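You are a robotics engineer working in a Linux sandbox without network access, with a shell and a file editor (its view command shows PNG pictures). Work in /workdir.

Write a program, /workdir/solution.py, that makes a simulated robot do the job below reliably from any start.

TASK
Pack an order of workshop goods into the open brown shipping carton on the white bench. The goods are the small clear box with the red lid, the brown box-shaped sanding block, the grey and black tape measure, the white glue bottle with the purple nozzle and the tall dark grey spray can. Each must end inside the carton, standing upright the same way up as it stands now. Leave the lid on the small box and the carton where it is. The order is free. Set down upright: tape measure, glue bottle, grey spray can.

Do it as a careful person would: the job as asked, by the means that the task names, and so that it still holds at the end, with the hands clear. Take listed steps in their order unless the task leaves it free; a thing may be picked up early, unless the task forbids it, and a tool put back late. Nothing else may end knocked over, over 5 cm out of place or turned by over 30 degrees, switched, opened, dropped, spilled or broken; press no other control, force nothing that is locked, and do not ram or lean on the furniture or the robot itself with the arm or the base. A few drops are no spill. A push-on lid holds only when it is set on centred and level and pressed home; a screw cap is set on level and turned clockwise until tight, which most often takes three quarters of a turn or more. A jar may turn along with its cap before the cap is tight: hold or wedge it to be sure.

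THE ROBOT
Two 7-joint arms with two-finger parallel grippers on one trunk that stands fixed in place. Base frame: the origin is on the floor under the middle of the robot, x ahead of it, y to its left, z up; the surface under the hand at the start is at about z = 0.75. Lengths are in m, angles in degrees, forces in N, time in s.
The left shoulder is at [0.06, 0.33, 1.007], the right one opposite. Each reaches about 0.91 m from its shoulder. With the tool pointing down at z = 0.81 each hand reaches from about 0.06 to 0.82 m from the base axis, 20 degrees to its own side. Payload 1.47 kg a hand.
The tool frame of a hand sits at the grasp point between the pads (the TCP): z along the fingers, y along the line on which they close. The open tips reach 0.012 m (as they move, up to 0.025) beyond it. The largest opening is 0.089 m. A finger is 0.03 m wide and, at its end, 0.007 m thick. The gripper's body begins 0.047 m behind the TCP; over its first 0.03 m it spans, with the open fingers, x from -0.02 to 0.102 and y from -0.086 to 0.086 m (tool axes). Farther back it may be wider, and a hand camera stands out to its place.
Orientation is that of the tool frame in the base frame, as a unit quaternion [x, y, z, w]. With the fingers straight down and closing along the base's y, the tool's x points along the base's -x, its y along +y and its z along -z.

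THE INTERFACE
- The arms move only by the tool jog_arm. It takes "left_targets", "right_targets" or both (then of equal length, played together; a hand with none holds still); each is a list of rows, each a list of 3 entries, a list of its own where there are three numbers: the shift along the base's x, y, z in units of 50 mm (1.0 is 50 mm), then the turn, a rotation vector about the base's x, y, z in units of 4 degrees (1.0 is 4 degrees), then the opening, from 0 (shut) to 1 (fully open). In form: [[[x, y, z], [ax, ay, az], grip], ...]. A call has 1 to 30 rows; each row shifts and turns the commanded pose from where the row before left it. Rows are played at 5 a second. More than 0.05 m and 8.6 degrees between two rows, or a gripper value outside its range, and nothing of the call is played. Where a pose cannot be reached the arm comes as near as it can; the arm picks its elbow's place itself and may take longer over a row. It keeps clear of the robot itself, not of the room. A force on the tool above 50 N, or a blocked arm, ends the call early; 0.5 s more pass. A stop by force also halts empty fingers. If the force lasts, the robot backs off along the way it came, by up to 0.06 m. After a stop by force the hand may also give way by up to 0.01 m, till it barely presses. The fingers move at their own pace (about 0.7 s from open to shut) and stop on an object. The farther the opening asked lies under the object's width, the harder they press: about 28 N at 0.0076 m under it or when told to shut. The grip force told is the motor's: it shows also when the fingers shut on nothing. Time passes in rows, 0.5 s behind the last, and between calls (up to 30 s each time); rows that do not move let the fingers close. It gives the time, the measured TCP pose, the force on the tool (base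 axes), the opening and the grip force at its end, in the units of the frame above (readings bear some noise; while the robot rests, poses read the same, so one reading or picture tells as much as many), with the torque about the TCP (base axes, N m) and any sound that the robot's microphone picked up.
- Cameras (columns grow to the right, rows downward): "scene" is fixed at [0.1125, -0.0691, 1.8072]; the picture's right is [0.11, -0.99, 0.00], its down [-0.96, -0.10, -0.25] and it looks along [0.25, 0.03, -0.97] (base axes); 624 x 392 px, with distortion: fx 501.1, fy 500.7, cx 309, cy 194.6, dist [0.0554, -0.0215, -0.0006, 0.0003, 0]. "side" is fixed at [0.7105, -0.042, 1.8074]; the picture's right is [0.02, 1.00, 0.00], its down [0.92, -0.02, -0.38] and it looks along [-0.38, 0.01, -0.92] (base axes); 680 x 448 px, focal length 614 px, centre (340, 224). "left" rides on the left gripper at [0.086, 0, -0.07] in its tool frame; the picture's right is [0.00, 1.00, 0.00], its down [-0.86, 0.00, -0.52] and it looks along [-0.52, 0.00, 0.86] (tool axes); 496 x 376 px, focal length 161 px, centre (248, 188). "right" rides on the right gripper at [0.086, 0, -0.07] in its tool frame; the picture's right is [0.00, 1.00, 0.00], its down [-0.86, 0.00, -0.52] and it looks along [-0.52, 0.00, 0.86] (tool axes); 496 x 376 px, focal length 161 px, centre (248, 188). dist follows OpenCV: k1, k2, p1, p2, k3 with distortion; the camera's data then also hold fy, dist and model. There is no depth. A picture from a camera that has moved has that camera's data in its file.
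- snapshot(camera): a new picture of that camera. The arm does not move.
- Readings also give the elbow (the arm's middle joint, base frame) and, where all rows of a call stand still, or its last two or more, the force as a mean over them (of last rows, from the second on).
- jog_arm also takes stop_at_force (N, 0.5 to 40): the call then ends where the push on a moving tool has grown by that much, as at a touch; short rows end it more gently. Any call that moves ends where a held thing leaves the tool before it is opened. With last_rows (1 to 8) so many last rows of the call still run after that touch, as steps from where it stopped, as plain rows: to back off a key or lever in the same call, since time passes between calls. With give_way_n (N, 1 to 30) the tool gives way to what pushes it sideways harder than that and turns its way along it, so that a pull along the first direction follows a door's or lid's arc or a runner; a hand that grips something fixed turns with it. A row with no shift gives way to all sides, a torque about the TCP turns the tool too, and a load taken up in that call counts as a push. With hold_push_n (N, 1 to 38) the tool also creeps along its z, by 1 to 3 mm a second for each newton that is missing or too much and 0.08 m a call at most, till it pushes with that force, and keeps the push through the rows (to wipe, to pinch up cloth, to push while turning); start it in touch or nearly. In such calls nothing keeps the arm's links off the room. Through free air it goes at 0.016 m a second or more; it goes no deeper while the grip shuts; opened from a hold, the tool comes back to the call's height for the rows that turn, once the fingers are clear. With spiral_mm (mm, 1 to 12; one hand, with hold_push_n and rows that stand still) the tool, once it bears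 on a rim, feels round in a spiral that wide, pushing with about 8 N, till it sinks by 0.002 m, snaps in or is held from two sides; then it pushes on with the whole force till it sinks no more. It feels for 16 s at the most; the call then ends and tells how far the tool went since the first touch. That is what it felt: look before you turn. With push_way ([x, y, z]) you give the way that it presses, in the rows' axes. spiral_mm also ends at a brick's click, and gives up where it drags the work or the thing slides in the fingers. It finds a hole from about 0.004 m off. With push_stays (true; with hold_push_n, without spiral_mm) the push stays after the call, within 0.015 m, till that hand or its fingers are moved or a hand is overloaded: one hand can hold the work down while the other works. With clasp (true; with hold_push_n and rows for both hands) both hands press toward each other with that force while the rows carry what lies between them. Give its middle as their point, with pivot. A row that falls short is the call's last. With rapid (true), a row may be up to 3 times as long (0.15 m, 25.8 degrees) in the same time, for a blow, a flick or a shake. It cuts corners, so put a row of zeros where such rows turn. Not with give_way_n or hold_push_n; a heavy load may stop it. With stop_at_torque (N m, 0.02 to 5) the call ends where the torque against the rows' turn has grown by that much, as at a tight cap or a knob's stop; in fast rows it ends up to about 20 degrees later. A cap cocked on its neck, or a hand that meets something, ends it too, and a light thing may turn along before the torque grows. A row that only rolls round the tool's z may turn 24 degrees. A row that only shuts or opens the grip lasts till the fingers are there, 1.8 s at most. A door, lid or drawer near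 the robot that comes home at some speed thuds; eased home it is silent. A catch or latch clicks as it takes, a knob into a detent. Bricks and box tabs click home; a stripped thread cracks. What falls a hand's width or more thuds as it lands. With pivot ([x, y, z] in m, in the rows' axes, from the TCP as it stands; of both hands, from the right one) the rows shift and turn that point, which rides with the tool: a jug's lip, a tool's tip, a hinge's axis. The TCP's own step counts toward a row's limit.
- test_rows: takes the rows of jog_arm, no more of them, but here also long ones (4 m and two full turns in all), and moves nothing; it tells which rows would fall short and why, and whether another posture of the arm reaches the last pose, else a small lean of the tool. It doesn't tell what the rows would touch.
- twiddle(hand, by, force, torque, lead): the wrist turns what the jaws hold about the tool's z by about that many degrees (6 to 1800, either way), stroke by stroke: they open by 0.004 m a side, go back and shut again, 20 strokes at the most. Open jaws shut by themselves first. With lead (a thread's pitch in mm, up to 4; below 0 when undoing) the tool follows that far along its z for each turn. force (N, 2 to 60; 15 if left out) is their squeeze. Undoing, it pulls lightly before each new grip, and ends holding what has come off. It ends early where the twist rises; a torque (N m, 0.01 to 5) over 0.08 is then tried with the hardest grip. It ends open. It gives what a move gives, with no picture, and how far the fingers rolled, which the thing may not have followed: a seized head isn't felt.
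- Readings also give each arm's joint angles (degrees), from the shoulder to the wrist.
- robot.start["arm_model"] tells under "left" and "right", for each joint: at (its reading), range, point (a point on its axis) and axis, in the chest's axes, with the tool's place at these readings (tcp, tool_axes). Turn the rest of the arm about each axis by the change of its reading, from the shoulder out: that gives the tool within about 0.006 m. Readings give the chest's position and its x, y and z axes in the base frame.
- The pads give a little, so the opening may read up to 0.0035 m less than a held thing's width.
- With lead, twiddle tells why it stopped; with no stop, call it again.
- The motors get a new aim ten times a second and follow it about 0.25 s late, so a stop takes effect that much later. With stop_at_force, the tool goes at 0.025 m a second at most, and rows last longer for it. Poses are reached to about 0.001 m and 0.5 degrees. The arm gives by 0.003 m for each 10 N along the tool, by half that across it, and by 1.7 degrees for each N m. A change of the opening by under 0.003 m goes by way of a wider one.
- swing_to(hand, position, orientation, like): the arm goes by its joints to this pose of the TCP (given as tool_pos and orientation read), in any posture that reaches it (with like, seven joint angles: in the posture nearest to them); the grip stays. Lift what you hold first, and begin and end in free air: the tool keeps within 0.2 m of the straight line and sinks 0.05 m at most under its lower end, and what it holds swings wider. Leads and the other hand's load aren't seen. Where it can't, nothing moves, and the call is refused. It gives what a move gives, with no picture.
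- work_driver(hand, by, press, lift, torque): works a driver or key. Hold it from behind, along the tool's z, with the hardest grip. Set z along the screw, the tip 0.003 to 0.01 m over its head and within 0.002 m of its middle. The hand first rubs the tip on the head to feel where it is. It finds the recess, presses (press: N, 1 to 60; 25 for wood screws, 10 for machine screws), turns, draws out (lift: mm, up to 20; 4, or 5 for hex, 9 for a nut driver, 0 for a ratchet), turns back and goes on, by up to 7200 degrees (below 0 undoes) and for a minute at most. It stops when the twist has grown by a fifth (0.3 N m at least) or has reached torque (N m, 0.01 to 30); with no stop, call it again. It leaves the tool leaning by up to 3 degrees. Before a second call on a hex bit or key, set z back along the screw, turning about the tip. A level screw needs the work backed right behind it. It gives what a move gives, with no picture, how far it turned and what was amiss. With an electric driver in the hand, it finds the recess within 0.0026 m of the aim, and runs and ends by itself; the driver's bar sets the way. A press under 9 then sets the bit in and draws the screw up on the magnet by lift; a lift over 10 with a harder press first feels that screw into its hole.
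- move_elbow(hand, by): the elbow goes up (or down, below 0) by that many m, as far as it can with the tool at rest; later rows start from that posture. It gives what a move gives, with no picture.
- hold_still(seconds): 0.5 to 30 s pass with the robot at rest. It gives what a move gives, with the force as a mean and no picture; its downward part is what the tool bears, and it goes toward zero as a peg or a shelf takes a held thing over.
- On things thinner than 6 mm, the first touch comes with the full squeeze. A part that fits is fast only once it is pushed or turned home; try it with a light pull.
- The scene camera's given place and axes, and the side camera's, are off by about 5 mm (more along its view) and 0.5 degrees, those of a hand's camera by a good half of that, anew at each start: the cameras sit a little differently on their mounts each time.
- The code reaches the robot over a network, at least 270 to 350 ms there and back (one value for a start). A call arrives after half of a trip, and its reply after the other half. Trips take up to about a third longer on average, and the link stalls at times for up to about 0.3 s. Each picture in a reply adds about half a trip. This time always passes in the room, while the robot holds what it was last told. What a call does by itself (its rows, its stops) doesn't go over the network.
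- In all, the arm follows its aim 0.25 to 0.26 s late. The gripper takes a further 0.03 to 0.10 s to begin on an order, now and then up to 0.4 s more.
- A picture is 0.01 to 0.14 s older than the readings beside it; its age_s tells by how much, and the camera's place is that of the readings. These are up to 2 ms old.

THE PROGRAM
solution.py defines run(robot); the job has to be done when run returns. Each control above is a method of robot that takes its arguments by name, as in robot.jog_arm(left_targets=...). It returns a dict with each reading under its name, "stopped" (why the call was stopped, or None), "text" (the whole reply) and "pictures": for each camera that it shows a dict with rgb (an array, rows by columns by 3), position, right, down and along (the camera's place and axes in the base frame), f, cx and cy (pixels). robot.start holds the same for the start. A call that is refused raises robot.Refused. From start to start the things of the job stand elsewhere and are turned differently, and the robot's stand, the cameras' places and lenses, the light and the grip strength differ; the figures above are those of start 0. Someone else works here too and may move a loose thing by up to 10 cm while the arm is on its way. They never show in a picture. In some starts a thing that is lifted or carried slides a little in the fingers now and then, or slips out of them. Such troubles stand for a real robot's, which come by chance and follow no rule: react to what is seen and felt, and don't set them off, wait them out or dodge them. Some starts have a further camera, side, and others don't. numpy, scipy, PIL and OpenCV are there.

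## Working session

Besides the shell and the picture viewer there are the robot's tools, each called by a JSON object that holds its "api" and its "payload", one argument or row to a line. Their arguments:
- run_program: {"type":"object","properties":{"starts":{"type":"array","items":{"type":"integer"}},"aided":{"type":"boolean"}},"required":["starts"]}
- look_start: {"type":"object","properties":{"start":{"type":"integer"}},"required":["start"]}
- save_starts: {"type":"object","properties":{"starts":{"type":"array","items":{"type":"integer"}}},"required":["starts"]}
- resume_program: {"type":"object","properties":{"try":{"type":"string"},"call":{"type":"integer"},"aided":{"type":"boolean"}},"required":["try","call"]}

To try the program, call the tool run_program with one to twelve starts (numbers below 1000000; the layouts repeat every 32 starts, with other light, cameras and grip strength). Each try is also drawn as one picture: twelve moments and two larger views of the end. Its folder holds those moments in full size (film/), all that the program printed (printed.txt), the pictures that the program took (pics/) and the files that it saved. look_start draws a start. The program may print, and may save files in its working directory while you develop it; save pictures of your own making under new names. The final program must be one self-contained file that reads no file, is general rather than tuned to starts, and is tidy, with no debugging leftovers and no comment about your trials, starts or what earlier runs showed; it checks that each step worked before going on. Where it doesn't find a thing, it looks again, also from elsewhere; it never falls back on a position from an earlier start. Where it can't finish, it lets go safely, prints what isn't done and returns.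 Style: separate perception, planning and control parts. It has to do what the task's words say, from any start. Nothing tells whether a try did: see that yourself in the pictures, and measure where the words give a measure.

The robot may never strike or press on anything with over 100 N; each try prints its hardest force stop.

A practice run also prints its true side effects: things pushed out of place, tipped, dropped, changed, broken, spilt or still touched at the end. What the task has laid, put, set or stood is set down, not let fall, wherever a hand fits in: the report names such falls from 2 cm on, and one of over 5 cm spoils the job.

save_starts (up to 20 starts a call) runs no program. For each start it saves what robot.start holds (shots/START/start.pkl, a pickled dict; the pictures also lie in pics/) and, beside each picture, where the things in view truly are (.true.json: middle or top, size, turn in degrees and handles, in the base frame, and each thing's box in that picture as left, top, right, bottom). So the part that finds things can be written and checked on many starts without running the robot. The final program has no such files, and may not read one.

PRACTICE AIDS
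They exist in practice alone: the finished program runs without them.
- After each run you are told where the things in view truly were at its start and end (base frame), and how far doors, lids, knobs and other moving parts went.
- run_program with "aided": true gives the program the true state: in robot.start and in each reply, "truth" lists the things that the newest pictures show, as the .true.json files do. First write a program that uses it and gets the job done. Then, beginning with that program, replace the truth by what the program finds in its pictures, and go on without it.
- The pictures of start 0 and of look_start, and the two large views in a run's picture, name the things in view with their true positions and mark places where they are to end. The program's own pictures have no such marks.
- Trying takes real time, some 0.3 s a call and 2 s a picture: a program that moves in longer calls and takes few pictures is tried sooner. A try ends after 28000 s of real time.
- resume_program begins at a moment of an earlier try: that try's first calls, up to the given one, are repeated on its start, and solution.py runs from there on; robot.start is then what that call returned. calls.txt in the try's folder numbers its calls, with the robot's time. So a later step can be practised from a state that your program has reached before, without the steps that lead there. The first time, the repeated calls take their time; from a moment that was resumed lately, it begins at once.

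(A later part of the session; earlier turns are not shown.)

```bash
cd /workdir; cat src/10_model.py src/40_control.py
```

```text
"""Pack five workshop goods upright into the open carton.

Parts: models (things and robot), perception (shapes fitted to pictures), planning (grips, places
and paths with clearance), control (guarded motions) and the job that ties them together.
Lengths are in m and angles in radians, all in the robot's base frame.
"""
from dataclasses import dataclass, replace

import cv2
import numpy as np
from scipy.spatial.transform import Rotation

# ======================================================================================
# Models
# ======================================================================================

BENCH_Z = 0.75
HANDS = ("left", "right")
MAX_OPENING = 0.089
UP = np.array([0.0, 0.0, 1.0])


def rot_z(angle):
    c, s = np.cos(angle), np.sin(angle)
    o = np.zeros_like(c)
    return np.stack([np.stack([c, -s, o], -1), np.stack([s, c, o], -1), np.stack([o, o, o + 1], -1)], -2)


def rot_y(angle):
    c, s = np.cos(angle), np.sin(angle)
    o = np.zeros_like(c)
    return np.stack([np.stack([c, o, s], -1), np.stack([o, o + 1, o], -1), np.stack([-s, o, c], -1)], -2)


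def unit(v):
    return v / np.maximum(np.linalg.norm(v, axis=-1, keepdims=True), 1e-9)


def dot(a, b):
    return (a * b).sum(-1)


def wrap(angle, period=2 * np.pi):
    return (angle + period / 2) % period - period / 2


def ring(half_x, half_y, radius, z, per_corner=4):
    """Points round a level rectangle with rounded corners."""
    points = []
    for k, (sx, sy) in enumerate([(1, 1), (-1, 1), (-1, -1), (1, -1)]):
        for a in np.linspace(k * np.pi / 2, (k + 1) * np.pi / 2, per_corner):
            points.append([sx * (half_x - radius) + radius * np.cos(a),
                           sy * (half_y - radius) + radius * np.sin(a), z])
    return np.array(points)


@dataclass(frozen=True)
class Prism:
    """An upright prism with rounded edges in a thing's own frame (origin: the middle of its foot)."""
    half_x: float
    half_y: float
    radius: float
    bottom: float
    top: float

    def side_distance(self, p):
        qx = np.abs(p[..., 0]) - (self.half_x - self.radius)
        qy = np.abs(p[..., 1]) - (self.half_y - self.radius)
        return np.hypot(np.maximum(qx, 0), np.maximum(qy, 0)) + np.minimum(np.maximum(qx, qy), 0) - self.radius

    def capped(self, side, p):
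        cap = np.maximum(p[..., 2] - self.top, self.bottom - p[..., 2])
        return np.hypot(np.maximum(side, 0), np.maximum(cap, 0)) + np.minimum(np.maximum(side, cap), 0)

    def distance(self, p):
        return self.capped(self.side_distance(p), p)

    def balls(self, size=0.008):
        """Balls (x, y, z, radius) that line the prism's sides and, if it is broad, the middle of its foot."""
        size = min(size, self.half_y, (self.top - self.bottom) / 2)
        levels = np.linspace(self.bottom + size, self.top - size, int((self.top - self.bottom) / 0.05) + 2)
        outline = ring(self.half_x - size, self.half_y - size, max(self.radius - size, 0), 0, 3)
        outline = np.unique(np.vstack([outline, (outline + np.roll(outline, 1, 0))[::3] / 2]).round(4), axis=0)
        keel = [[x, 0, levels[0], size] for x in np.linspace(-0.6, 0.6, 4) * self.half_x if self.half_y > 0.03]
        return np.array([[x, y, z, size] for z in levels for x, y, _ in outline] + keel)


class CartonWalls(Prism):
    """The walls round a carton's inside; the flaps hang down outside and flare."""

    def distance(self, p):
        inside = self.side_distance(p)
        flare = np.clip(0.007 + 0.17 * (self.top - p[..., 2]), 0.007, 0.027)
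        flaps = replace(self, bottom=self.top - 0.125).capped(np.maximum(-inside, inside - flare), p)
        return np.minimum(self.capped(np.maximum(-inside, inside - 0.007), p), flaps)


@dataclass(frozen=True)
class Grip:
    """How the hand holds a thing, in that thing's own frame."""
    point: tuple       # the TCP
    heading: float     # where the tool's x (the camera's side) points, seen from above
    lean: float        # how far the fingers lean from straight down toward that heading
    width: float       # what lies between the pads
    opening: float     # the opening on the way there
    push: tuple = (0.0, 0.0, 0.0)  # how far the closing fingers shift the thing
    askew: float = 0.0             # how far they turn it
    cost: float = 0.0              # how much clearance a plainer grip is worth


@dataclass(frozen=True, eq=False)
class Kind:
    label: str
    solids: tuple        # what it fills
    parts: tuple = ()    # what it looks like: (colour, corners of a convex piece)
    grips: tuple = ()    # for when it stands upright
    falls: tuple = ()    # the turns (degrees about its x and y) after which it can lie
    righting: tuple = () # grips for when it lies
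    symmetry: float = np.pi  # the turn after which it looks the same when upright

    @property
    def height(self):
        return max(s.top for s in self.solids)

    def balls(self):
        return np.vstack([s.balls() for s in self.solids])


def loft(*rings):
    return np.vstack([ring(*r, per_corner=6) for r in rings])


def grips(z, width, opening, headings, leans, shifts=(0,), skews=(0,), cost=0.0):
    return tuple(Grip((shift, 0.0, z), np.radians(heading), np.radians(lean), width, opening, askew=np.radians(skew),
                      cost=cost + 0.00005 * abs(lean) + 0.25 * abs(shift) + 0.0004 * abs(skew))
                 for skew in skews for shift in shifts for lean in leans for heading in headings)


def righting_grips(z, width, opening, leans, stand_off):
    """Grips from the side with fingers that close along the thing's x, stand_off short of its middle."""
    return tuple(Grip((0.0, -side * way * stand_off, z), side * np.pi / 2, way * np.radians(lean), width, opening,
                      cost=0.0001 * abs(lean - 55)) for side in (1, -1) for way in (1, -1) for lean in leans)


# The box's lid is wider than the hand opens, so it is held by the latch tab at one of its ends:
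# the closing fingers slide along the lid's corners until they lie on the tab's two edges.
TAB_GRIPS = tuple(Grip((end * 0.088, 0.0, 0.06), heading, 0.0, 0.05, MAX_OPENING, (-end * 0.005, 0.0, 0.0))
                  for end in (1, -1) for heading in (0.0, np.pi))
TAPE_CASE = np.array(
    [[0.034 * np.cos(a), y, 0.032 + 0.034 * np.sin(a)] for a in np.linspace(0, np.pi, 11) for y in (-0.013, 0.013)]
    + [[0.025 * np.cos(a), y, 0.036 + 0.025 * np.sin(a)] for a in np.arange(8) * np.pi / 4 for y in (-0.017, 0.017)]
    + [[x, y, 0.001] for x in (-0.034, 0.034) for y in (-0.014, 0.014)])
ALL_ROUND = range(0, 360, 15)
EITHER_FACE = ((90, 0), (-90, 0))

KINDS = {
    "box": Kind("small box with the red lid", (Prism(0.085, 0.049, 0.03, 0, 0.068),),
                (("red", loft((0.085, 0.049, 0.03, 0.052), (0.0845, 0.0485, 0.03, 0.067), (0.085, 0.02, 0.002, 0.045))),), TAB_GRIPS),
    "block": Kind("sanding block", (Prism(0.055, 0.031, 0.003, 0, 0.03),),
                  (("cork", loft((0.0535, 0.03, 0.001, 0.002), (0.053, 0.0295, 0.001, 0.028))),),
                  grips(0.027, 0.062, MAX_OPENING, (0, 180), (0, 15), (0, -0.025, 0.025), (0, -12, 12))
                  + grips(0.029, 0.062, MAX_OPENING, (0, 180), (-30, 30, 45), (0, -0.035, 0.035))),
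    "tape": Kind("tape measure", (Prism(0.036, 0.016, 0.004, 0, 0.067),), (("black", TAPE_CASE),),
                 grips(0.048, 0.032, 0.06, (0, 180), (0, 15, 30), (0, -0.015, 0.015), (0, -20, 20))
                 + grips(0.045, 0.032, 0.06, (0, 180), (-30, 45), (0, -0.015, 0.015))
                 + grips(0.036, 0.071, MAX_OPENING, (90, 270), (0, 15, -15, 30, -30), cost=0.008),
                 EITHER_FACE[:1], righting_grips(0.036, 0.071, MAX_OPENING, (45, 55, 65), 0.012)),
    "glue": Kind("glue bottle", (Prism(0.033, 0.021, 0.016, 0, 0.118), Prism(0.015, 0.015, 0.015, 0.118, 0.175)),
                 (("white", loft((0.033, 0.021, 0.018, 0), (0.033, 0.021, 0.018, 0.093), (0.011, 0.011, 0.011, 0.134))),
                  ("purple", loft((0.0145, 0.0145, 0.0145, 0.134), (0.0145, 0.0145, 0.0145, 0.149))),
                  ("purple", loft((0.007, 0.007, 0.007, 0.149), (0.004, 0.004, 0.004, 0.175)))),
                 grips(0.155, 0.03, 0.064, ALL_ROUND, (0, 15, 30)),
                 EITHER_FACE[:1], righting_grips(0.08, 0.065, MAX_OPENING, (60, 70, 80, 90), 0.008)),
    "can": Kind("spray can", (Prism(0.026, 0.026, 0.026, 0, 0.215),),
                (("green", loft((0.025, 0.025, 0.025, 0.001), (0.025, 0.025, 0.025, 0.172))),
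                 ("green", loft((0.0215, 0.0215, 0.0215, 0.172), (0.0215, 0.0215, 0.0215, 0.213)))),
                grips(0.182, 0.052, 0.085, ALL_ROUND, (0, 15, 30)),
                EITHER_FACE[:1], righting_grips(0.125, 0.052, 0.085, (60, 70, 80, 90), 0.004), symmetry=0.0),
    "carton": Kind("carton", (CartonWalls(0.161, 0.121, 0.0, 0, 0.22),)),
}
GOODS = ("box", "block", "tape", "glue", "can")  # low things first: the hand then passes over them
CARTON_FLOOR = 0.006


@dataclass(frozen=True, eq=False)
class Thing:
    """A thing at a place: the origin and the axes of its own frame."""
    name: str
    origin: np.ndarray
    axes: np.ndarray

    @property
    def kind(self):
        return KINDS[self.name]

    @property
    def yaw(self):
        return np.arctan2(self.axes[1, 0], self.axes[0, 0])

    @property
    def middle(self):
        return self.to_world(UP * self.kind.height / 2)

    @property
    def upright(self):
        return self.axes[2, 2] > 0.97

    def to_world(self, points):
        return np.asarray(points) @ self.axes.T + self.origin

    def to_own(self, points):
        return (points - self.origin) @ self.axes

    def balls(self):
        balls = self.kind.balls()
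        return np.c_[self.to_world(balls[:, :3]), balls[:, 3]]

    def distance(self, points):
        own = self.to_own(points)
        return np.min([s.distance(own) for s in self.kind.solids], axis=0)


def standing(name, x, y, z, yaw):
    return Thing(name, np.array([x, y, z], float), rot_z(yaw))


def lies_in(carton, points):
    return carton.kind.solids[0].side_distance(carton.to_own(points)) < 0


# A tool pose is an array (x, y, z, heading, lean): the fingers always close on a level line.

def tool_axes(poses):
    poses = np.asarray(poses)
    return rot_z(poses[..., 3]) @ rot_y(-poses[..., 4]) @ np.diag([1.0, -1.0, -1.0])


def tool_pose(position, axes):
    heading = np.arctan2(axes[0, 1], -axes[1, 1])
    return np.r_[position, heading, np.arctan2(axes[2, 0], axes[:, 0] @ rot_z(heading)[:, 0])]


def finger_reach(opening):
    """How far the fingertips stand beyond the TCP; they swing on an arc."""
    return np.sqrt(0.055 ** 2 - (opening / 2 - 0.009) ** 2) - 0.03


def hand_balls(opening):
    """Balls (x, y, z, radius) that cover the gripper and its camera, in the tool frame."""
    tip, half = finger_reach(opening), opening / 2
    balls = [[0.091, 0, -0.083, 0.022], [0.062, 0, -0.107, 0.01], [0, 0, -0.07, 0.027],
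             [0, 0, -0.17, 0.04], [0, 0, -0.21, 0.04], [0, 0, -0.25, 0.04]]
    balls += [[-0.046 * np.cos(a), 0.046 * np.sin(a), z, 0.014]
              for a in np.radians([-60, -30, 0, 30, 60]) for z in (-0.094, -0.125, -0.16)]
    for s in (1, -1):
        knuckle = np.array([0, s * (half + 0.006), tip - 0.047, 0.013])
        joint = np.array([0, s * (0.04 + 0.38 * opening), tip - 0.076, 0.013])
        balls += [knuckle, (knuckle + joint) / 2, joint, [0, s * 0.026, -0.07, 0.027], [0, s * 0.02, -0.1, 0.033],
                  [0, s * 0.012, -0.135, 0.038], [0, s * 0.047, -0.163, 0.012]]
        for x in (-1, 1):
            balls += [[x * 0.011, s * (half + 0.004), tip - 0.004, 0.004],
                      [x * 0.009, s * (half + 0.006), tip - 0.022, 0.006], [x * 0.017, s * 0.043, -0.055, 0.009]]
    return np.array(balls)


class ArmModel:
    """Kinematics of one arm with its elbow upright over the line from shoulder to wrist."""

    def __init__(self, start, hand):
        model = start["arm_model"][hand]
        chest_axes, chest = np.array(start["chest axes"]), np.array(start["chest position"])
        self.points = np.array(model["point"] + [model["tcp"]]) @ chest_axes + chest
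        self.joint_axes = unit(np.array(model["axis"]) @ chest_axes)
        self.read_at = np.radians(model["at"])
        self.limits = np.radians(model["range"])
        self.sign = np.sign(self.joint_axes[0, 2])
        straight = self.joint_points(np.zeros(7))
        self.shoulder = straight[1]
        self.upper, self.fore, self.hand = np.diff(straight[[1, 3, 5, 7]], axis=0)[:, [0, 2]]
        self.span = np.hypot(*self.upper) + np.hypot(*self.fore)

    def joint_points(self, joints):
        """A point on each joint's axis, and the TCP."""
        points, axes = self.points.copy(), self.joint_axes.copy()
        for i, turn in enumerate(joints - self.read_at):
            rotation = Rotation.from_rotvec(axes[i] * turn)
            points[i:] = rotation.apply(points[i:] - points[i]) + points[i]
            axes[i:] = rotation.apply(axes[i:])
        return points

    def solve(self, poses):
        """For tool poses: the joint angles, the wrist's place and the forearm's direction."""
        axes = tool_axes(poses)
        x, z = axes[..., 0], axes[..., 2]
        behind = poses[..., :3] - self.hand[1] * z - self.shoulder
        a, b = np.hypot(*self.upper), np.hypot(*self.fore)
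        forearm = unit(behind * [1, 1, 0])
        for _ in range(5):
            outward = unit(forearm - dot(forearm, z)[..., None] * z)
            wrist = behind + self.hand[0] * outward
            reach = np.clip(np.linalg.norm(wrist, axis=-1), 0.1, self.span - 1e-6)
            azimuth = np.arctan2(wrist[..., 1], wrist[..., 0])
            slope = np.arctan2(np.hypot(wrist[..., 0], wrist[..., 1]), wrist[..., 2])
            pitch = slope - np.arccos((a * a + reach ** 2 - b * b) / (2 * a * reach)) - np.arctan2(*self.upper)
            fore_pitch = slope + np.arccos((b * b + reach ** 2 - a * a) / (2 * b * reach)) - np.arctan2(*self.fore)
            frame = rot_z(azimuth) @ rot_y(fore_pitch)
            forearm = frame[..., 2]
        joints = np.stack([self.sign * azimuth, pitch, 0 * pitch, fore_pitch - pitch,
                           self.sign * np.arctan2(dot(z, frame[..., 1]), dot(z, frame[..., 0])),
                           np.arccos(np.clip(dot(z, forearm), -1, 1)),
                           self.sign * np.arctan2(dot(x, np.cross(z, outward)), dot(x, outward))], -1)
        return joints, wrist + self.shoulder, forearm


# ======================================================================================
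# Control
# ======================================================================================

FAST, CAREFUL, FEELING, CREEP = 0.044, 0.028, 0.009, 0.0016  # the length of a row
MAX_TURN = np.radians(7.5)
TOUCH_FORCE, SLIDING_FORCE = 3.0, 5.0


class Body:
    """Moves the two hands along tool poses and keeps the newest readings."""

    def __init__(self, robot):
        self.robot, self.reading = robot, robot.start
        self.opening = {hand: MAX_OPENING for hand in HANDS}

    def frame(self, hand):
        axes = Rotation.from_quat(self.reading[f"{hand}_orientation"]).as_matrix()
        return np.array(self.reading[f"{hand}_tool_pos"]), axes

    def pose(self, hand):
        return tool_pose(*self.frame(hand))

    def width(self, hand):
        return self.reading[f"{hand}_width"]

    def holds(self, hand):
        return self.opening[hand] == 0 and self.width(hand) > 0.006

    def is_at(self, hand, pose, tolerance=0.008):
        error = self.pose(hand) - pose
        return np.linalg.norm(error[:3]) < tolerance and np.abs(wrap(error[3:])).max() < 8 * tolerance

    def picture(self, hand):
        return self.robot.snapshot(camera=hand)["pictures"][hand]

    def play(self, hand, steps, **options):
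        """Plays steps (shift, turn) and returns why the robot stopped early, or None."""
        grip = float(np.clip(self.opening[hand] / MAX_OPENING, 0, 1))
        rows = [[(shift / 0.05).tolist(), (np.degrees(turn) / 4).tolist(), grip] for shift, turn in steps]
        for first in range(0, len(rows), 30):
            self.reading = self.robot.jog_arm(**{f"{hand}_targets": rows[first:first + 30]}, **options)
            if self.reading["stopped"]:
                break
        return self.reading["stopped"]

    def follow(self, hand, poses, pace=FAST, **options):
        """Moves through the poses, with a gentle start and end."""
        path = np.vstack([self.pose(hand), poses])
        path[:, 3] = np.unwrap(path[:, 3])
        change = np.diff(path, axis=0)
        turn_pace = MAX_TURN * max(pace / FAST, 0.5)
        effort = np.maximum(np.linalg.norm(change[:, :3], axis=1) / pace, np.hypot(*change[:, 3:].T) / turn_pace)
        effort = np.r_[0, np.cumsum(effort + 1e-6)]
        shares = np.r_[0.3, 0.7, np.ones(max(int(np.ceil(effort[-1])) - 2, 0)), 0.7, 0.3]
        marks = np.cumsum(shares) / shares.sum() * effort[-1]
        samples = np.stack([np.interp(marks, effort, column) for column in path.T], -1)
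        position, axes = self.frame(hand)
        shifts = np.diff(np.vstack([position, samples[:, :3]]), axis=0)
        frames = Rotation.from_matrix(np.concatenate([axes[None], tool_axes(samples)]))
        return self.play(hand, zip(shifts, (frames[1:] * frames[:-1].inv()).as_rotvec()), **options)

    def feel(self, hand, poses, pace=FEELING):
        """Moves slowly through the poses and tells whether something stopped the hand."""
        return self.follow(hand, poses, pace, stop_at_force=TOUCH_FORCE) is not None

    def draw(self, hand, pose):
        """Moves slowly to a pose while pressing lightly downward."""
        self.follow(hand, [pose], FEELING / 2, hold_push_n=SLIDING_FORCE, push_way=[0.0, 0.0, -1.0], stop_at_force=15.0)

    def set_opening(self, hand, opening):
        self.opening[hand] = opening
        return self.play(hand, [(np.zeros(3), np.zeros(3))] * 2)

    def swing(self, hand, pose, joints):
        """Takes the arm by its joints to a pose and posture; tells whether it could."""
        try:
            self.reading = self.robot.swing_to(
                hand=hand, position=pose[:3].tolist(), like=np.degrees(joints).tolist(),
                orientation=Rotation.from_matrix(tool_axes(pose)).as_quat().tolist())
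        except self.robot.Refused:
            return False
        return not self.reading["stopped"]
```

```bash
cd /workdir; cat src/30_plan.py
```

```text
# ======================================================================================
# Planning
# ======================================================================================

TRAVEL_Z = BENCH_Z + 0.255  # what travels keeps above this, over the carton and the can
STRETCH_SPARE = 0.014       # the arm never straightens by more than its span less this
AMPLE, ENOUGH, LEAST = 0.025, 0.008, 0.003  # clearances: more is no better; wanted; less is not tried
COLUMN_STEPS = np.array([0.0, 0.1, 0.3, 0.5, 0.7, 0.86, 1.0])
SIDE_STEPS = np.array([0.0, 0.7, 1.0, 1.0, 1.0, 1.0, 1.0])
SLIDING_OPENING = 0.02
PLAIN = 0.002  # a grip that costs more than this is worth changing on the bench


@dataclass(frozen=True, eq=False)
class Move:
    """The hand's ways, with and without a thing, from its place of rest (first pose) up to travel height."""
    hand: str
    thing: Thing
    grip: Grip
    loaded: np.ndarray
    empty: np.ndarray
    room: float
    merit: float


@dataclass(frozen=True, eq=False)
class Slide:
    """The hand's ways up from the first and from the last pose of a stroke with the fingertips on a thing."""
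    hand: str
    thing: Thing
    first: np.ndarray
    last: np.ndarray


def grip_pose(thing, grip):
    """The tool pose for a grip, or None if the hand would not come from above with level fingers."""
    axes = thing.axes @ tool_axes([0, 0, 0, grip.heading + grip.askew, grip.lean])
    return tool_pose(thing.to_world(grip.point), axes) if abs(axes[2, 1]) < 0.1 and axes[2, 2] < -0.6 else None


def in_hand(name, grip):
    """The held thing in the tool frame."""
    axes = tool_axes([0, 0, 0, grip.heading, grip.lean]).T
    return Thing(name, axes @ np.subtract(grip.push, grip.point), axes)


def carried(held, pose):
    axes = tool_axes(pose)
    return Thing(held.name, axes @ held.origin + pose[:3], axes @ held.axes)


def release_opening(grip):
    return min(grip.width + 0.015, MAX_OPENING)


def place_balls(poses, balls):
    centres = balls[:, :3] @ np.swapaxes(tool_axes(poses), -1, -2) + poses[..., None, :3]
    return np.concatenate([centres, np.broadcast_to(balls[:, 3:], centres.shape[:-1] + (1,))], -1)


def lowest(balls):
    return (balls[..., 2] - balls[..., 3]).min(-1)


def shortfall(poses, held):
    """How far the hand, with what it holds, is under travel height."""
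    balls = hand_balls(0.05) if held is None else np.vstack([hand_balls(0.05), held.balls()])
    return TRAVEL_Z - lowest(place_balls(poses, balls))


def room_for(balls, obstacles):
    """The least distance of each set of balls (last two axes) from the obstacles."""
    room = np.full(balls.shape[:-2], 1.0)
    for obstacle in obstacles:
        room = np.minimum(room, (obstacle.distance(balls[..., :3]) - balls[..., 3]).min(-1))
    return room


def away_from(obstacles, point):
    """The level direction in which the nearest obstacle is left behind."""
    ways = ring(1, 1, 1, 0, 5)
    balls = np.c_[point + 0.03 * ways, np.zeros(len(ways))]
    return ways[room_for(balls[:, None], obstacles).argmax()]


def varied_grips(picks, count):
    """The grips of the best picks, of which no two hold the thing alike."""
    varied = {}
    for pick in picks:
        if pick.merit > picks[0].merit - 0.012:
            point = (rot_z(-pick.grip.heading) @ pick.grip.point).round(3) + 0.0
            varied.setdefault((pick.grip.lean, *point), pick.grip)
    return list(varied.values())[:count]


def gaps_between(earlier, later):
    """For two lists of (move, swept balls): the room that each earlier thing leaves each later move."""
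    swept = np.array([balls for _, balls in later])
    low = lowest(np.swapaxes(swept, 0, 1)) < BENCH_Z + earlier[0][0].thing.kind.height + AMPLE
    return np.array([room_for(swept[:, low], [move.thing]) for move, _ in earlier], np.float32)


def best_combination(options, beam=250):
    """One option of each list, by a beam search that looks ahead; returns their numbers and their rooms."""
    rooms = [np.float32([[move.room for move, _ in found]]) for found in options]
    costs = [np.float32([move.room - move.merit for move, _ in found]) for found in options]
    plans = np.zeros((1, 0), int)
    for k, found in enumerate(options):
        gaps = {i: gaps_between(found, options[i]) for i in range(k + 1, len(options))}
        merits = [(rooms[i] - costs[i])[np.arange(len(plans)), plans[:, i]][:, None] for i in range(k)]
        merits += [rooms[k] - costs[k]]
        merits += [(np.minimum(rooms[i][:, None], gaps[i]) - costs[i]).max(-1) for i in gaps]
        merits = np.maximum(np.broadcast_arrays(*merits), -0.01)
        total = merits.sum(0) + 3 * merits.min(0)
        total += np.random.default_rng(0).uniform(0, 0.001, total.shape)  # keeps ties varied
        rows, columns = np.unravel_index(np.argsort(-total, axis=None)[:beam], total.shape)
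        plans = np.c_[plans[rows], columns]
        rooms = [np.minimum(room[rows], gaps[i][columns]) if i in gaps else room[rows] for i, room in enumerate(rooms)]
    return plans[0], np.array([room[0, i] for room, i in zip(rooms, plans[0])])


def others(things, *names):
    return [thing for name, thing in things.items() if name not in names]


class Planner:
    def __init__(self, arms):
        self.arms = arms
        self.mishaps = []  # tool poses that could not be reached or gave no hold

    def packer(self, carton):
        return min(HANDS, key=lambda hand: np.linalg.norm(self.arms[hand].shoulder - carton.origin))

    def doubt(self, poses):
        """How much clearance it is worth to keep away from earlier mishaps."""
        total = np.zeros(poses.shape[:-1])
        for mishap in self.mishaps:
            total += 0.02 * ((np.linalg.norm(poses[..., :3] - mishap[:3], axis=-1) < 0.035)
                             & (np.abs(wrap(poses[..., 3:] - mishap[3:])).max(-1) < 0.6))
        return total

    def within_reach(self, hand, poses):
        """The poses, drawn in toward the shoulder as far as the arm needs at their height."""
        arm, poses = self.arms[hand], poses.copy()
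        for _ in range(3):
            wrist = arm.solve(poses)[1] - arm.shoulder
            allowed = np.sqrt(np.maximum((arm.span - STRETCH_SPARE) ** 2 - wrist[..., 2] ** 2, 0))
            excess = np.maximum(np.hypot(wrist[..., 0], wrist[..., 1]) - allowed, 0)
            poses[..., :2] -= excess[..., None] * unit(wrist[..., :2])
        return poses

    def arm_balls(self, hand, poses, opening):
        """Balls over hand, wrist and forearm, and whether the arm takes these poses with ease."""
        arm, fingers = self.arms[hand], tool_axes(poses)[..., 2]
        joints, wrist, forearm = arm.solve(poses)
        across = unit(np.cross(forearm, fingers))
        links = [(wrist, 0.043), (wrist + 0.045 * across, 0.04), (wrist - 0.045 * across, 0.04),
                 (0.5 * (wrist + poses[..., :3] - 0.19 * fingers), 0.04)]
        links += [(wrist - back * forearm, 0.048) for back in (0.05, 0.1, 0.15, 0.2)]
        links = np.stack([np.concatenate([c, np.full(c.shape[:-1] + (1,), r)], -1) for c, r in links], -2)
        balls = np.concatenate([place_balls(poses, hand_balls(opening)), links], -2)
        spare = np.radians(8)
        easy = ((joints > arm.limits[:, 0] + spare) & (joints < arm.limits[:, 1] - spare)).all(-1)
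        easy &= (joints[..., 3] < np.radians(168)) & (joints[..., 5] > np.radians(15))
        easy &= np.abs(joints[..., 4]) < np.radians(100)
        easy &= np.linalg.norm(wrist - arm.shoulder, axis=-1) < arm.span - STRETCH_SPARE + 0.003
        easy &= (balls[..., :-4, 0] - balls[..., :-4, 3]).min(-1) > arm.shoulder[0] + 0.075
        return balls, easy & (lowest(balls) > BENCH_Z + 0.003)

    def columns(self, hand, poses, held, aside=(0.0, 0.0, 0.0)):
        """Ways up from these poses to travel height, which may step aside at first."""
        columns = np.repeat(poses[:, None], len(COLUMN_STEPS), 1)
        columns[..., 2] += shortfall(poses, held)[:, None] * COLUMN_STEPS
        columns[..., :3] += SIDE_STEPS[:, None] * np.asarray(aside)[..., None, :]
        columns[:, 2:] = self.within_reach(hand, columns[:, 2:])
        return columns

    def swept(self, hand, columns, held, opening):
        """For each column: the balls that arm and load sweep, and whether the arm can follow it."""
        balls, easy = self.arm_balls(hand, columns, opening)
        if held is not None:
            balls = np.concatenate([balls, place_balls(columns, held.balls())], -2)
        return balls.reshape(len(columns), -1, 4).astype(np.float32), easy.all(-1)

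    def pick(self, hand, thing, grip, obstacles):
        """The way to pick a thing up with this grip, drawing it out from under an overhang if need be."""
        pose, held = grip_pose(thing, grip), in_hand(thing.name, grip)
        if pose is None:
            return None
        empty = self.columns(hand, pose[None], held)
        balls, easy = self.swept(hand, empty, None, grip.opening)
        room = min(room_for(balls, obstacles)[0], AMPLE)
        if not easy[0] or room < LEAST:
            return None
        pulls = np.array([0, 0.025, 0.05])
        loaded = self.columns(hand, np.tile(pose, (3, 1)), held, pulls[:, None] * away_from(obstacles, thing.middle))
        balls, easy = self.swept(hand, loaded[:, 1:], held, grip.width)
        rooms = np.where(easy, np.minimum(room_for(balls, obstacles), room), 0)
        best = np.argmax(rooms - 0.1 * pulls)
        if rooms[best] < LEAST:
            return None
        slant = np.linalg.norm(loaded[best, -1, :2] - pose[:2])
        merit = rooms[best] - grip.cost - 0.03 * slant - 0.001 * np.cos(pose[3]) - self.doubt(pose)
        return Move(hand, thing, grip, loaded[best], empty[0], rooms[best], merit)

    def picks(self, hand, thing, obstacles, need=LEAST):
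        """The ways to pick a thing up, the best first."""
        moves = [self.pick(hand, thing, grip, obstacles)
                 for grip in (thing.kind.grips if thing.upright else thing.kind.righting)]
        return sorted((move for move in moves if move and move.room >= need), key=lambda move: -move.merit)

    def places(self, hand, name, grip, spots, obstacles):
        """The ways to stand a held thing on spots (x, y, z, yaw), with the balls that each sweeps."""
        held, opening = in_hand(name, grip), release_opening(grip)
        offset = rot_z(spots[:, 3]) @ np.subtract(grip.point, grip.push)
        poses = np.c_[spots[:, :3] + offset, spots[:, 3] + grip.heading, np.full(len(spots), grip.lean)]
        balls, easy = self.swept(hand, poses[:, None], held, opening)
        keep = easy & (room_for(balls, obstacles) > LEAST)
        if not keep.any():
            return []
        backward = -0.02 * (abs(grip.lean) > 0.9) * tool_axes(poses[keep])[..., 2] * [1, 1, 0]
        columns = self.columns(hand, poses[keep], held, backward)
        balls, easy = self.swept(hand, columns, held, opening)
        rooms = np.minimum(room_for(balls, obstacles), AMPLE)
        slants = np.linalg.norm(columns[:, -1, :2] - columns[:, 0, :2], axis=1)
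        merits = rooms - grip.cost - 0.03 * slants - self.doubt(poses[keep])
        return [(Move(hand, standing(name, *spot), grip, column, column, room, merit), swept)
                for spot, column, room, merit, swept, ok in zip(spots[keep], columns, rooms, merits, balls, easy)
                if ok and room > LEAST]

    def carton_places(self, hand, name, grips, carton, obstacles, count=400):
        """A varied choice of ways to stand a thing in the carton."""
        walls, slim = carton.kind.solids[0], name in ("glue", "can")
        shares = grid((-1, -1, 0), (1, 1, 0), 0.1 if name == "box" else 0.125)
        turns = np.radians(range(0, 360, 30 if slim else 15))
        margin = KINDS[name].solids[0].half_y + 0.011
        feet = carton.to_world(shares * [walls.half_x - margin, walls.half_y - margin, 0] + CARTON_FLOOR * UP)
        found = []
        for grip in grips:
            spots = np.c_[np.repeat(feet, len(turns), 0), np.tile(carton.yaw + turns - grip.heading, len(feet))]
            found += self.places(hand, name, grip, spots, [carton] + obstacles)
        found.sort(key=lambda f: -f[0].merit)
        for cell in (0.006, 0.012, 0.018, 0.024, 0.032, 0.045):
            varied = {}
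            for move, swept in found:
                turn = 0 if slim else round(2 * wrap(move.thing.yaw - carton.yaw, np.pi))
                varied.setdefault((*np.round(move.thing.origin[:2] / cell), turn), (move, swept))
            if len(varied) <= count:
                break
        return list(varied.values())

    def route(self, hand, start, goal, held=None):
        """Poses from start to goal at travel height, turning the way the wrist allows; and if they are easy."""
        best = None
        for extra in (0, -2 * np.pi, 2 * np.pi):
            poses = np.linspace(start, np.r_[goal[:3], start[3] + wrap(goal[3] - start[3]) + extra, goal[4]], 25)
            poses[1:-1, 2] += np.maximum(shortfall(poses[1:-1], held), 0)
            poses[1:-1] = self.within_reach(hand, poses[1:-1])
            joints = np.unwrap(self.arms[hand].solve(poses)[0], axis=0)
            roll = np.abs(joints[:, 6]).max()
            if best is None or roll < best[0] - 0.1:
                smooth = np.abs(np.diff(joints, axis=0)).max() < 0.4 and roll < np.radians(176)
                best = roll, poses[1:], smooth and np.abs(joints[:, 4]).max() < np.radians(115)
        return best[1:]

    def lookout(self, hand, place, lean=0.35):
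        """A pose with the hand's camera high above a place (x, y)."""
        outward = unit(np.subtract(place, self.arms[hand].shoulder[:2]))
        back = HandCamera.PLACE[0] * np.cos(lean) + HandCamera.PLACE[2] * np.sin(lean)
        pose = np.r_[place - back * outward, BENCH_Z + 0.39, np.arctan2(outward[1], outward[0]), lean]
        return self.within_reach(hand, pose[None])[0]

    def carton_place(self, things, name, grips, waiting):
        """Where to stand a thing in the carton, and the least room that this leaves it and the waiting things."""
        carton = things["carton"]
        hand = self.packer(carton)
        inside = {other: things[other] for other in things.keys() - {"carton"} if lies_in(carton, things[other].middle)}
        options = [self.carton_places(hand, name, grips, carton, others(inside, name))]
        if not options[0]:
            return None, -1.0
        for later in waiting:
            picks = self.picks(hand, things[later], [carton], ENOUGH) if things[later].upright else []
            if not picks or picks[0].grip.cost > PLAIN:  # it can be stood elsewhere and gripped anew
                picks = []
            plain = [grip for grip in KINDS[later].grips if grip.cost < PLAIN and grip.heading == 0]
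            options.append(self.carton_places(hand, later, varied_grips(picks, 3) or plain, carton,
                                              others(inside, name, *waiting)))
        plan, rooms = best_combination([found for found in options if found])
        return options[0][plan[0]][0], rooms.min() if all(options) else 0.0

    def bench_place(self, things, pick, places):
        """Where to stand a picked thing on the bench so that the packing hand takes it with ease."""
        name, obstacles = pick.thing.name, others(things, pick.thing.name)
        places = places[places[:, 3] > 0.06, :3]
        free = np.minimum(room_for(np.c_[places + 0.02 * UP, 0 * places[:, 0]][:, None], obstacles), 0.14)
        liking = 0.15 * free - 0.02 * np.linalg.norm(places[:, :2] - [0.36, 0], axis=1)
        turns = np.radians(range(0, 360, 20))
        for place in places[np.argsort(-liking)[:60:4]]:
            spots = np.c_[np.tile(place, (len(turns), 1)), turns]
            moves = [move for move, _ in self.places(pick.hand, name, pick.grip, spots, obstacles)]
            moves.sort(key=lambda m: 0.002 * abs(wrap(m.loaded[0, 3] - pick.loaded[0, 3])) - m.merit)
            for move in moves[:6]:
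                easy = self.route(pick.hand, pick.loaded[-1], move.loaded[-1], in_hand(name, pick.grip))[1]
                if move.room > 0.015 and easy and self.picks(self.packer(things["carton"]), move.thing, obstacles, 0.02):
                    return move
        return None

    def relay(self, things, name, places, need):
        """A pick by either hand and a place on the bench for it."""
        picks = [pick for hand in HANDS for pick in self.picks(hand, things[name], others(things, name), need)]
        for pick in sorted(picks, key=lambda move: -move.merit)[:8]:
            put = self.bench_place(things, pick, places)
            if put:
                return pick, put
        return None

    def stroke(self, thing, shift, obstacles):
        """The best way for either hand to set its fingertips on a thing and move them by the shift."""
        balls, solid = thing.balls(), thing.kind.solids[0]
        top = np.r_[thing.to_world(UP * solid.top / 2)[:2], (balls[:, 2] + balls[:, 3]).max()]
        ahead, heading, lean = grid((0, 0, -0.6), (0.012, 6.2, 0.6), (0.012, np.pi / 8, 0.3)).T
        poses = np.c_[top + ahead[:, None] * unit(shift), heading, lean]
        tips = np.c_[-0.013 * np.sign(lean.round(2)), 0 * lean, 0 * lean + finger_reach(SLIDING_OPENING)]
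        poses[:, :3] -= (tool_axes(poses) @ tips[..., None])[..., 0]
        best, best_merit = None, -1.0
        for hand in HANDS:
            ways = [self.columns(hand, poses + np.r_[share * shift, 0, 0], None) for share in (0, 0.5, 1)]
            balls, easy = self.swept(hand, np.concatenate(ways, 1), None, SLIDING_OPENING)
            rooms = np.minimum(room_for(balls, obstacles), AMPLE)
            merits = np.where(easy & (rooms > 0.005), rooms - 0.2 * ahead - 0.004 * np.abs(lean) - self.doubt(poses), -1)
            if merits.max() > best_merit:
                best, best_merit = Slide(hand, thing, ways[0][merits.argmax()], ways[2][merits.argmax()]), merits.max()
        return best

    def slide(self, things, name, places):
        """The way to slide a low thing toward an open place until it can be gripped."""
        thing, obstacles, carton = things[name], others(things, name), things["carton"]
        if thing.upright and name not in ("box", "block"):
            return None
        if lies_in(carton, thing.middle):
            places = carton.to_world(grid((-0.1, -0.06, 0), (0.1, 0.06, 0), 0.02))
        shifts = sorted((places[:, :3] - thing.middle) * [1, 1, 0], key=np.linalg.norm)
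        wanted = min(room_for(thing.balls(), obstacles), ENOUGH) - 0.002
        for shift in (shift for shift in shifts if 0.025 < np.linalg.norm(shift) < 0.13):
            path = [replace(thing, origin=thing.origin + share * shift) for share in (0.25, 0.5, 0.75, 1)]
            if (min(room_for(step.balls(), obstacles) for step in path) > wanted
                    and any(self.picks(hand, path[-1], obstacles, 0.016) for hand in HANDS)):
                slide = self.stroke(thing, shift, obstacles)
                if slide:
                    return slide
        return None

    def next_step(self, things, waiting, places):
        """The next pick and place, into the carton or upright onto a better place on the bench; or a slide."""
        hand = self.packer(things["carton"])
        for need, need_in_carton in ((ENOUGH, 0.006), (LEAST, LEAST), (LEAST, -1.0)):
            stuck = []
            for name in waiting:
                thing, rest = things[name], [other for other in waiting if other != name]
                picks = self.picks(hand, thing, others(things, name), need) if thing.upright else []
                if picks:
                    put, room = self.carton_place(things, name, varied_grips(picks, 4), rest)
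                    if room > need_in_carton:
                        return next(pick for pick in picks if pick.grip is put.grip), put
                frees = any(self.picks(h, things[other], others(things, other, name), need)
                            for other in stuck for h in HANDS)
                awkward = not picks or picks[0].grip.cost > PLAIN
                step = self.relay(things, name, places, need) if awkward or frees else None
                if not picks and not step:
                    stuck.append(name)
                    if need < ENOUGH or not any(self.picks(h, thing, others(things, *rest, name), need) for h in HANDS):
                        step = self.slide(things, name, places)
                if step:
                    return step
        return None
```

```bash
cd /workdir; cat src/20_perception.py | head -300
```

```text
# ======================================================================================
# Perception
# ======================================================================================

# Colours as logarithms of their ratio to the bench top: brightness, warmth (red less blue) and
# tint (red and blue less green); first the usual values, then their spread.
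PALETTE = (
    ("bench", (-0.05, 0.0, -0.006), (0.25, 0.025, 0.013)),
    ("shade", (-0.55, -0.02, 0.003), (0.25, 0.03, 0.014)),
    ("floor", (-0.8, 0.03, 0.01), (0.4, 0.035, 0.02)),
    ("fibre", (-0.6, 0.308, -0.058), (0.2, 0.025, 0.016)),
    ("brown", (-0.9, 0.11, 0.0), (0.5, 0.035, 0.018)),
    ("cork", (-0.6, 0.215, -0.018), (0.4, 0.03, 0.016)),
    ("black", (-1.2, -0.12, 0.052), (0.45, 0.04, 0.02)),
    ("green", (-1.1, -0.135, -0.02), (0.45, 0.04, 0.02)),
    ("white", (-0.15, -0.04, 0.022), (0.3, 0.025, 0.015)),
    ("purple", (-0.8, -0.26, 0.55), (0.35, 0.07, 0.16)),
    ("red", (-0.85, 0.32, 0.45), (0.35, 0.09, 0.1)),
    ("red", (-0.2, 0.15, 0.21), (0.25, 0.06, 0.06)),  # with glare
)
DIM_PALETTE = (  # in the dim, brown light inside the carton
    ("brown", (-1.55, 0.065, 0.03), (0.35, 0.03, 0.018)),
    ("cork", (-1.05, 0.195, 0.004), (0.3, 0.028, 0.016)),
    ("black", (-1.7, -0.15, 0.072), (0.35, 0.035, 0.02)),
    ("green", (-1.45, -0.08, 0.025), (0.35, 0.035, 0.02)),
    ("white", (-0.55, -0.04, 0.062), (0.35, 0.03, 0.02)),
)
CONVINCING = {"box": 0.33, "block": 0.36, "tape": 0.45, "glue": 0.26, "can": 0.26, "carton": 0.24}
WORK_AREA = np.array([[0.17, -0.62], [0.92, 0.62]])
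DIRECTIONS = np.array([[np.cos(a), np.sin(a)] for a in (np.arange(20) + 0.37) * np.pi / 10], np.float32)
NEIGHBOURS = np.array([[x, y, a] for x in (0, -1, 1) for y in (0, -1, 1) for a in (0, -1, 1)], float)


def grid(low, high, steps):
    axes = [np.arange(a, b + 1e-9, step) for a, b, step in np.broadcast(low, high, steps)]
    return np.stack(np.meshgrid(*axes), -1).reshape(-1, len(axes))


def put(points, spots):
    """The points (K, 3) set on each spot (x, y, z, yaw): an array (N, K, 3)."""
    return (points @ rot_z(-spots[:, 3]) + spots[:, None, :3]).astype(np.float32)


def sample(image, pixels):
    flat = pixels.reshape(-1, 2).astype(np.float32)
    padded = np.pad(flat, ((0, -len(flat) % 1024), (0, 0))).reshape(-1, 1024, 2)
    values = cv2.remap(image, padded, None, cv2.INTER_LINEAR)
    return values.reshape((-1,) + image.shape[2:])[:len(flat)].reshape(pixels.shape[:-1] + image.shape[2:])


def smoothed(picture):
    return cv2.GaussianBlur(picture["rgb"].astype(np.float32), (0, 0), 0.7)


def to_pixels(picture, points):
    """Pixels, and pixels to the metre there, for points in the camera's axes; those behind it land far outside."""
    scale = picture["f"] / np.maximum(points[..., 2], 0.004)
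    return points[..., :2] * scale[..., None] + np.float32([picture["cx"] - 0.5, picture["cy"] - 0.5]), scale


def hand_outlines(opening, held):
    """The convex pieces of the hand and its load that its own camera sees, in the tool frame."""
    tip, half = finger_reach(opening), opening / 2
    pieces = [[[x, y, z] for x in (-0.1, 0.04) for y in (-0.1, 0.1) for z in (-0.083, -0.076)]]
    for s in (1, -1):
        knuckle = [[x, s * (half + y), tip - 0.045] for x in (-0.017, 0.017) for y in (-0.002, 0.017)]
        pieces += [knuckle + [[x, s * (half + y), tip + 0.001] for x in (-0.016, 0.016) for y in (-0.0015, 0.009)],
                   knuckle + [[x, s * y, tip - 0.085] for x in (-0.02, 0.024) for y in (0.01, 0.06 + 0.38 * opening)]]
    if held is not None:
        pieces += [held.to_world(loft(*[(s.half_x + 0.008, s.half_y + 0.008, s.radius, z)
                                        for z in (s.bottom - 0.02, s.top + 0.005)])) for s in held.kind.solids]
    return [np.array(piece) for piece in pieces]


class HandCamera:
    """What is learnt about one hand's camera from pictures of the bench taken with open fingers."""
    PLACE = np.array([0.086, 0.0, -0.07])
    AXES = np.array([[0, 1, 0], [-0.8566, 0, -0.516], [-0.516, 0, 0.8566]]).T

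    def __init__(self, pictures):
        self.bench_colour = self.measure_bench(pictures)
        self.offset = self.measure_offset(pictures)

    @staticmethod
    def measure_bench(pictures):
        """The bench top's colour: it is the larger and brighter part of the work area."""
        points, colours = grid((0.3, -0.4, BENCH_Z), (0.8, 0.4, BENCH_Z), 0.015), []
        for picture in pictures:
            axes = np.array([picture["right"], picture["down"], picture["along"]]).T
            pixels = to_pixels(picture, (points - picture["position"]) @ axes)[0]
            above_fingers = (pixels > 0).all(1) & (pixels < [2 * picture["cx"] - 1, picture["cy"] + 20]).all(1)
            colours.append(sample(smoothed(picture), pixels[above_fingers]))
        colours = np.vstack(colours)
        colours = colours[colours[:, 2] >= np.percentile(colours[:, 2], 55)]
        unclipped = colours[colours.max(1) <= max(244, np.percentile(colours.max(1), 15))]
        return np.float32(np.median(unclipped / unclipped[:, 2:], axis=0) * np.median(colours[:, 2]))

    @classmethod
    def measure_offset(cls, pictures):
        """How far the camera sits off its stated place, in its own axes: the pads' edges show it."""
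        half, tip = 0.045, 0.0115
        edges = [((-0.015, half, -0.022), (-0.015, half, 0.008), 10), ((-0.011, half, tip), (0.011, half, tip), 10),
                 ((0.014, half + 0.002, tip), (0.014, half + 0.005, tip), 5),
                 ((0.015, half + 0.0068, 0.008), (0.015, half + 0.0068, -0.003), 6)]
        points, outward = [], []
        for s in (1, -1):
            for first, last, count in edges:
                line = (np.linspace(first, last, count) * [1, s, 1] - cls.PLACE) @ cls.AXES
                along = unit(np.diff(to_pixels(pictures[0], line)[0][[0, -1]], axis=0)[0])
                points.append(line)
                outward += [s * along[::-1] * [1, -1]] * count
        points, outward = np.vstack(points), np.array(outward)
        levels = [np.log(smoothed(picture).mean(-1) + 6) for picture in pictures]
        best = np.zeros(3)
        for leeway, step, gap in ((0.009, 0.001, 1.5), (0.001, 0.00025, 1.0)):
            offsets = best + grid([-leeway] * 3, [leeway] * 3, step)
            pixels = to_pixels(pictures[0], points - offsets[:, None])[0]
            steps = [sample(level, pixels + gap * outward) - sample(level, pixels - gap * outward) for level in levels]
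            best = offsets[np.tanh(np.abs(steps) / 0.8).mean((0, 2)).argmax()]
        return best


class View:
    """A hand camera's picture as colour classes, without what the hand and its load hide."""

    def __init__(self, picture, camera, opening, held=None, carton=None):
        self.picture = picture
        self.axes = np.array([picture["right"], picture["down"], picture["along"]], np.float32).T
        self.position = np.float32(picture["position"] + self.axes @ camera.offset)
        rgb = smoothed(picture)
        self.clear = np.pad(np.ones((rgb.shape[0] - 4, rgb.shape[1] - 4), np.float32), 2)
        for corners in hand_outlines(opening, held):
            pixels = to_pixels(picture, (corners - camera.PLACE) @ camera.AXES - camera.offset)[0]
            cv2.fillConvexPoly(self.clear, cv2.convexHull(pixels.round().astype(np.int32)), 0)
        red, green, blue = np.moveaxis(np.log((rgb + 6) / (camera.bench_colour + 6)), -1, 0)
        bright = (red + green + blue) / 3
        self.shades = np.dstack([bright, (red - blue) / 2 + 0.11 * bright, (red + blue) / 2 - green - 0.02 * bright])
        dim = np.zeros_like(self.clear)
        if carton is not None:
            walls = carton.kind.solids[0]
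            rim = self.project(carton.to_world(ring(walls.half_x, walls.half_y, 0, walls.top, 1)))[0]
            cv2.fillConvexPoly(dim, cv2.convexHull(rim.round().astype(np.int32)), 1)
        odds = {name: 0 for name, _, _ in PALETTE}
        for palette, weight in ((PALETTE, 1), (DIM_PALETTE, dim)):
            for name, usual, spread in palette:
                misfit = (((self.shades - np.float32(usual)) / np.float32(spread)) ** 2).sum(-1)
                odds[name] += weight * (1 + misfit / 5) ** -4 / np.prod(spread, dtype=np.float32)
        total = sum(odds.values()) + 0.3
        self.shares = {name: np.float32(value / total) for name, value in odds.items()}
        self.ground = sum(self.shares[name] for name in ("bench", "shade", "brown", "fibre"))

    def project(self, points):
        return to_pixels(self.picture, (points - self.position) @ self.axes)

    def sees(self, points, pixels, carton):
        """1 where nothing known lies between the camera and the point."""
        seen = sample(self.clear, pixels)
        if carton is None:
            return seen
        walls, own = carton.kind.solids[0], carton.to_own(points)
        ray = carton.to_own(self.position) - own + 1e-9
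        inside = walls.side_distance(own) < 0
        half = np.where(inside[..., None], -0.003, 0.02) + [walls.half_x, walls.half_y]
        near, far = (-half - own[..., :2]) / ray[..., :2], (half - own[..., :2]) / ray[..., :2]
        enter, leave = np.minimum(near, far).max(-1), np.maximum(near, far).min(-1)
        rim = np.clip((walls.top - own[..., 2]) / np.maximum(ray[..., 2], 1e-6), 0, 1)
        return seen * np.where(inside, leave > rim, (enter > leave) | (leave < 0) | (enter > rim))

    def edge(self, inner, outer):
        """From 0 to 1: how much the colour changes between the two pixels."""
        step = np.linalg.norm((sample(self.shades, inner) - sample(self.shades, outer)) * [1, 2.5, 2.5], axis=-1)
        return step / (step + 0.25)

    def outline(self, corners, count):
        """Evenly spaced points (N, count, 3) round the silhouette of convex pieces (N, K, 3), their pixels,
        the outward directions there, and how far each silhouette reaches in the DIRECTIONS."""
        pixels = self.project(corners)[0]
        reach = pixels @ DIRECTIONS.T
        rows, farthest = np.arange(len(corners))[:, None], reach.argmax(1)
        hull, flat = corners[rows, farthest], pixels[rows, farthest]
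        sides = np.roll(hull, -1, 1) - hull
        lengths = np.linalg.norm(sides, axis=-1)
        ends = np.cumsum(lengths, 1)
        marks = ends[:, -1:] * (np.arange(count, dtype=np.float32) + 0.5) / count
        side = np.minimum((marks[..., None] > ends[:, None]).sum(-1), len(DIRECTIONS) - 1)
        share = 1 - (ends[rows, side] - marks) / np.maximum(lengths[rows, side], 1e-6)
        points = hull[rows, side] + share[..., None] * sides[rows, side]
        along = unit((np.roll(flat, -1, 1) - flat)[rows, side])
        return points, along[..., ::-1] * np.float32([1, -1]), reach.max(1)


class Rest:
    """One way in which a thing can rest on a level surface."""

    def __init__(self, name, turn=(0, 0)):
        kind = KINDS[name]
        self.name, self.axes = name, Rotation.from_euler("xy", turn, degrees=True).as_matrix()
        self.period = 2 * np.pi if any(turn) else kind.symmetry
        balls = kind.balls()
        self.origin = -self.axes @ UP * kind.height / 2
        self.origin[2] = -((balls[:, :3] @ self.axes.T)[:, 2] - balls[:, 3]).min()
        self.parts = [(colour, corners @ self.axes.T + self.origin) for colour, corners in kind.parts]

    def thing(self, spot):
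        return Thing(self.name, rot_z(spot[3]) @ self.origin + spot[:3], rot_z(spot[3]) @ self.axes)

    def spot(self, thing):
        turn = thing.axes @ self.axes.T
        return np.r_[thing.origin - turn @ self.origin, np.arctan2(turn[1, 0], turn[0, 0])]

    def votes(self, views, spots, carton):
        """A quick measure: how much more of the right colour lies at a few points in the thing than round it."""
        score = 0
        for scale, sign in ((0.65, 1.0), (1.9, -0.6)):
            total, weight = 0, 0
            for colour, corners in self.parts[:2]:
                middle, some = corners.mean(0), corners[np.linspace(0, len(corners) - 1, 7).astype(int)]
                points = put(middle + scale * (some - middle), spots)
                for view in views:
                    pixels = view.project(points)[0]
                    seen = view.sees(points, pixels, carton) if scale < 1 else sample(view.clear, pixels)
                    total = total + (seen * sample(view.shares[colour], pixels)).sum(1)
                    weight = weight + seen.sum(1)
            score = score + sign * total / (weight + 3)
        return score

    def match(self, views, spots, carton, slack):
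        """From 0 to 1, how well the thing's outline on each spot lies on borders of its colours, given
        an error of slack; and in how many views' worth it is seen."""
        total, weight, count = 0, 0, 40
        for view in views:
            outlines = [view.outline(put(corners, spots), count) for _, corners in self.parts]
            for i, ((colour, _), (points, outward, _)) in enumerate(zip(self.parts, outlines)):
                pixels, scale = view.project(points)
                gap = np.maximum(slack * scale, 1.2)[..., None] * outward
                inner, outer = pixels - gap, pixels + gap
                seen = view.sees(points, outer, carton) * sample(view.clear, inner)
                for j, (other, _) in enumerate(self.parts):
                    if j > i or (j < i and other == colour):
                        seen = seen * (outer @ DIRECTIONS.T > outlines[j][2][:, None]).any(-1)
                share = view.shares[colour]
                within = 0.7 * sample(share, inner) + 0.3 * sample(share, 0.7 * inner + 0.3 * pixels.mean(1)[:, None])
                value = (0.5 * (within - sample(share, outer)) + 0.25 * within * sample(view.ground, outer)
                         + 0.5 * view.edge(inner, outer) * (0.3 + 0.7 * within))
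                worth = self.worth[i] / count
                total, weight = total + worth * (seen * value).sum(1), weight + worth * seen.sum(1)
        return total / (weight + 0.15), weight

    @property
    def worth(self):
        sizes = np.array([np.ptp(corners, axis=0).sum() for _, corners in self.parts]) ** 0.7
        return sizes / sizes.sum()


RESTS = {name: [Rest(name)] + [Rest(name, turn) for turn in KINDS[name].falls] for name in GOODS}


def climb(measure, spots, step, turn, rounds):
    """Moves each spot (x, y, z, yaw) to a near peak of measure(spots); returns the spots and the peaks."""
    moves = np.insert(NEIGHBOURS * [step, step, turn], 2, 0, axis=1)[NEIGHBOURS[:, 2] * (turn == 0) == 0]
    for _ in range(rounds):
        trials = spots[:, None] + moves
        values = measure(trials.reshape(-1, 4)).reshape(len(spots), -1)
        best = values.argmax(1)
        spots = trials[np.arange(len(spots)), best]
        if not best.any():
            break
    return spots, values.max(1)


def distinct(spots, values, count, apart, turn):
    """The best spots, of which no two are alike."""
    kept = []
    for spot in spots[np.argsort(-values)[:40 * count]]:
        if all(np.hypot(*(spot - k)[:2]) > apart or abs(wrap(spot[3] - k[3])) > turn for k in kept):
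            kept.append(spot)
            if len(kept) == count:
                break
    return np.array(kept)


@dataclass(frozen=True)
class Sighting:
    thing: Thing
    quality: float
    cover: float

    @property
    def convincing(self):
        return self.quality > CONVINCING[self.thing.name]

    @property
    def plausible(self):
        """Good enough to confirm what is expected anyway."""
        return self.quality > 0.75 * CONVINCING[self.thing.name]


def level_spots(places, height, yaws):
```

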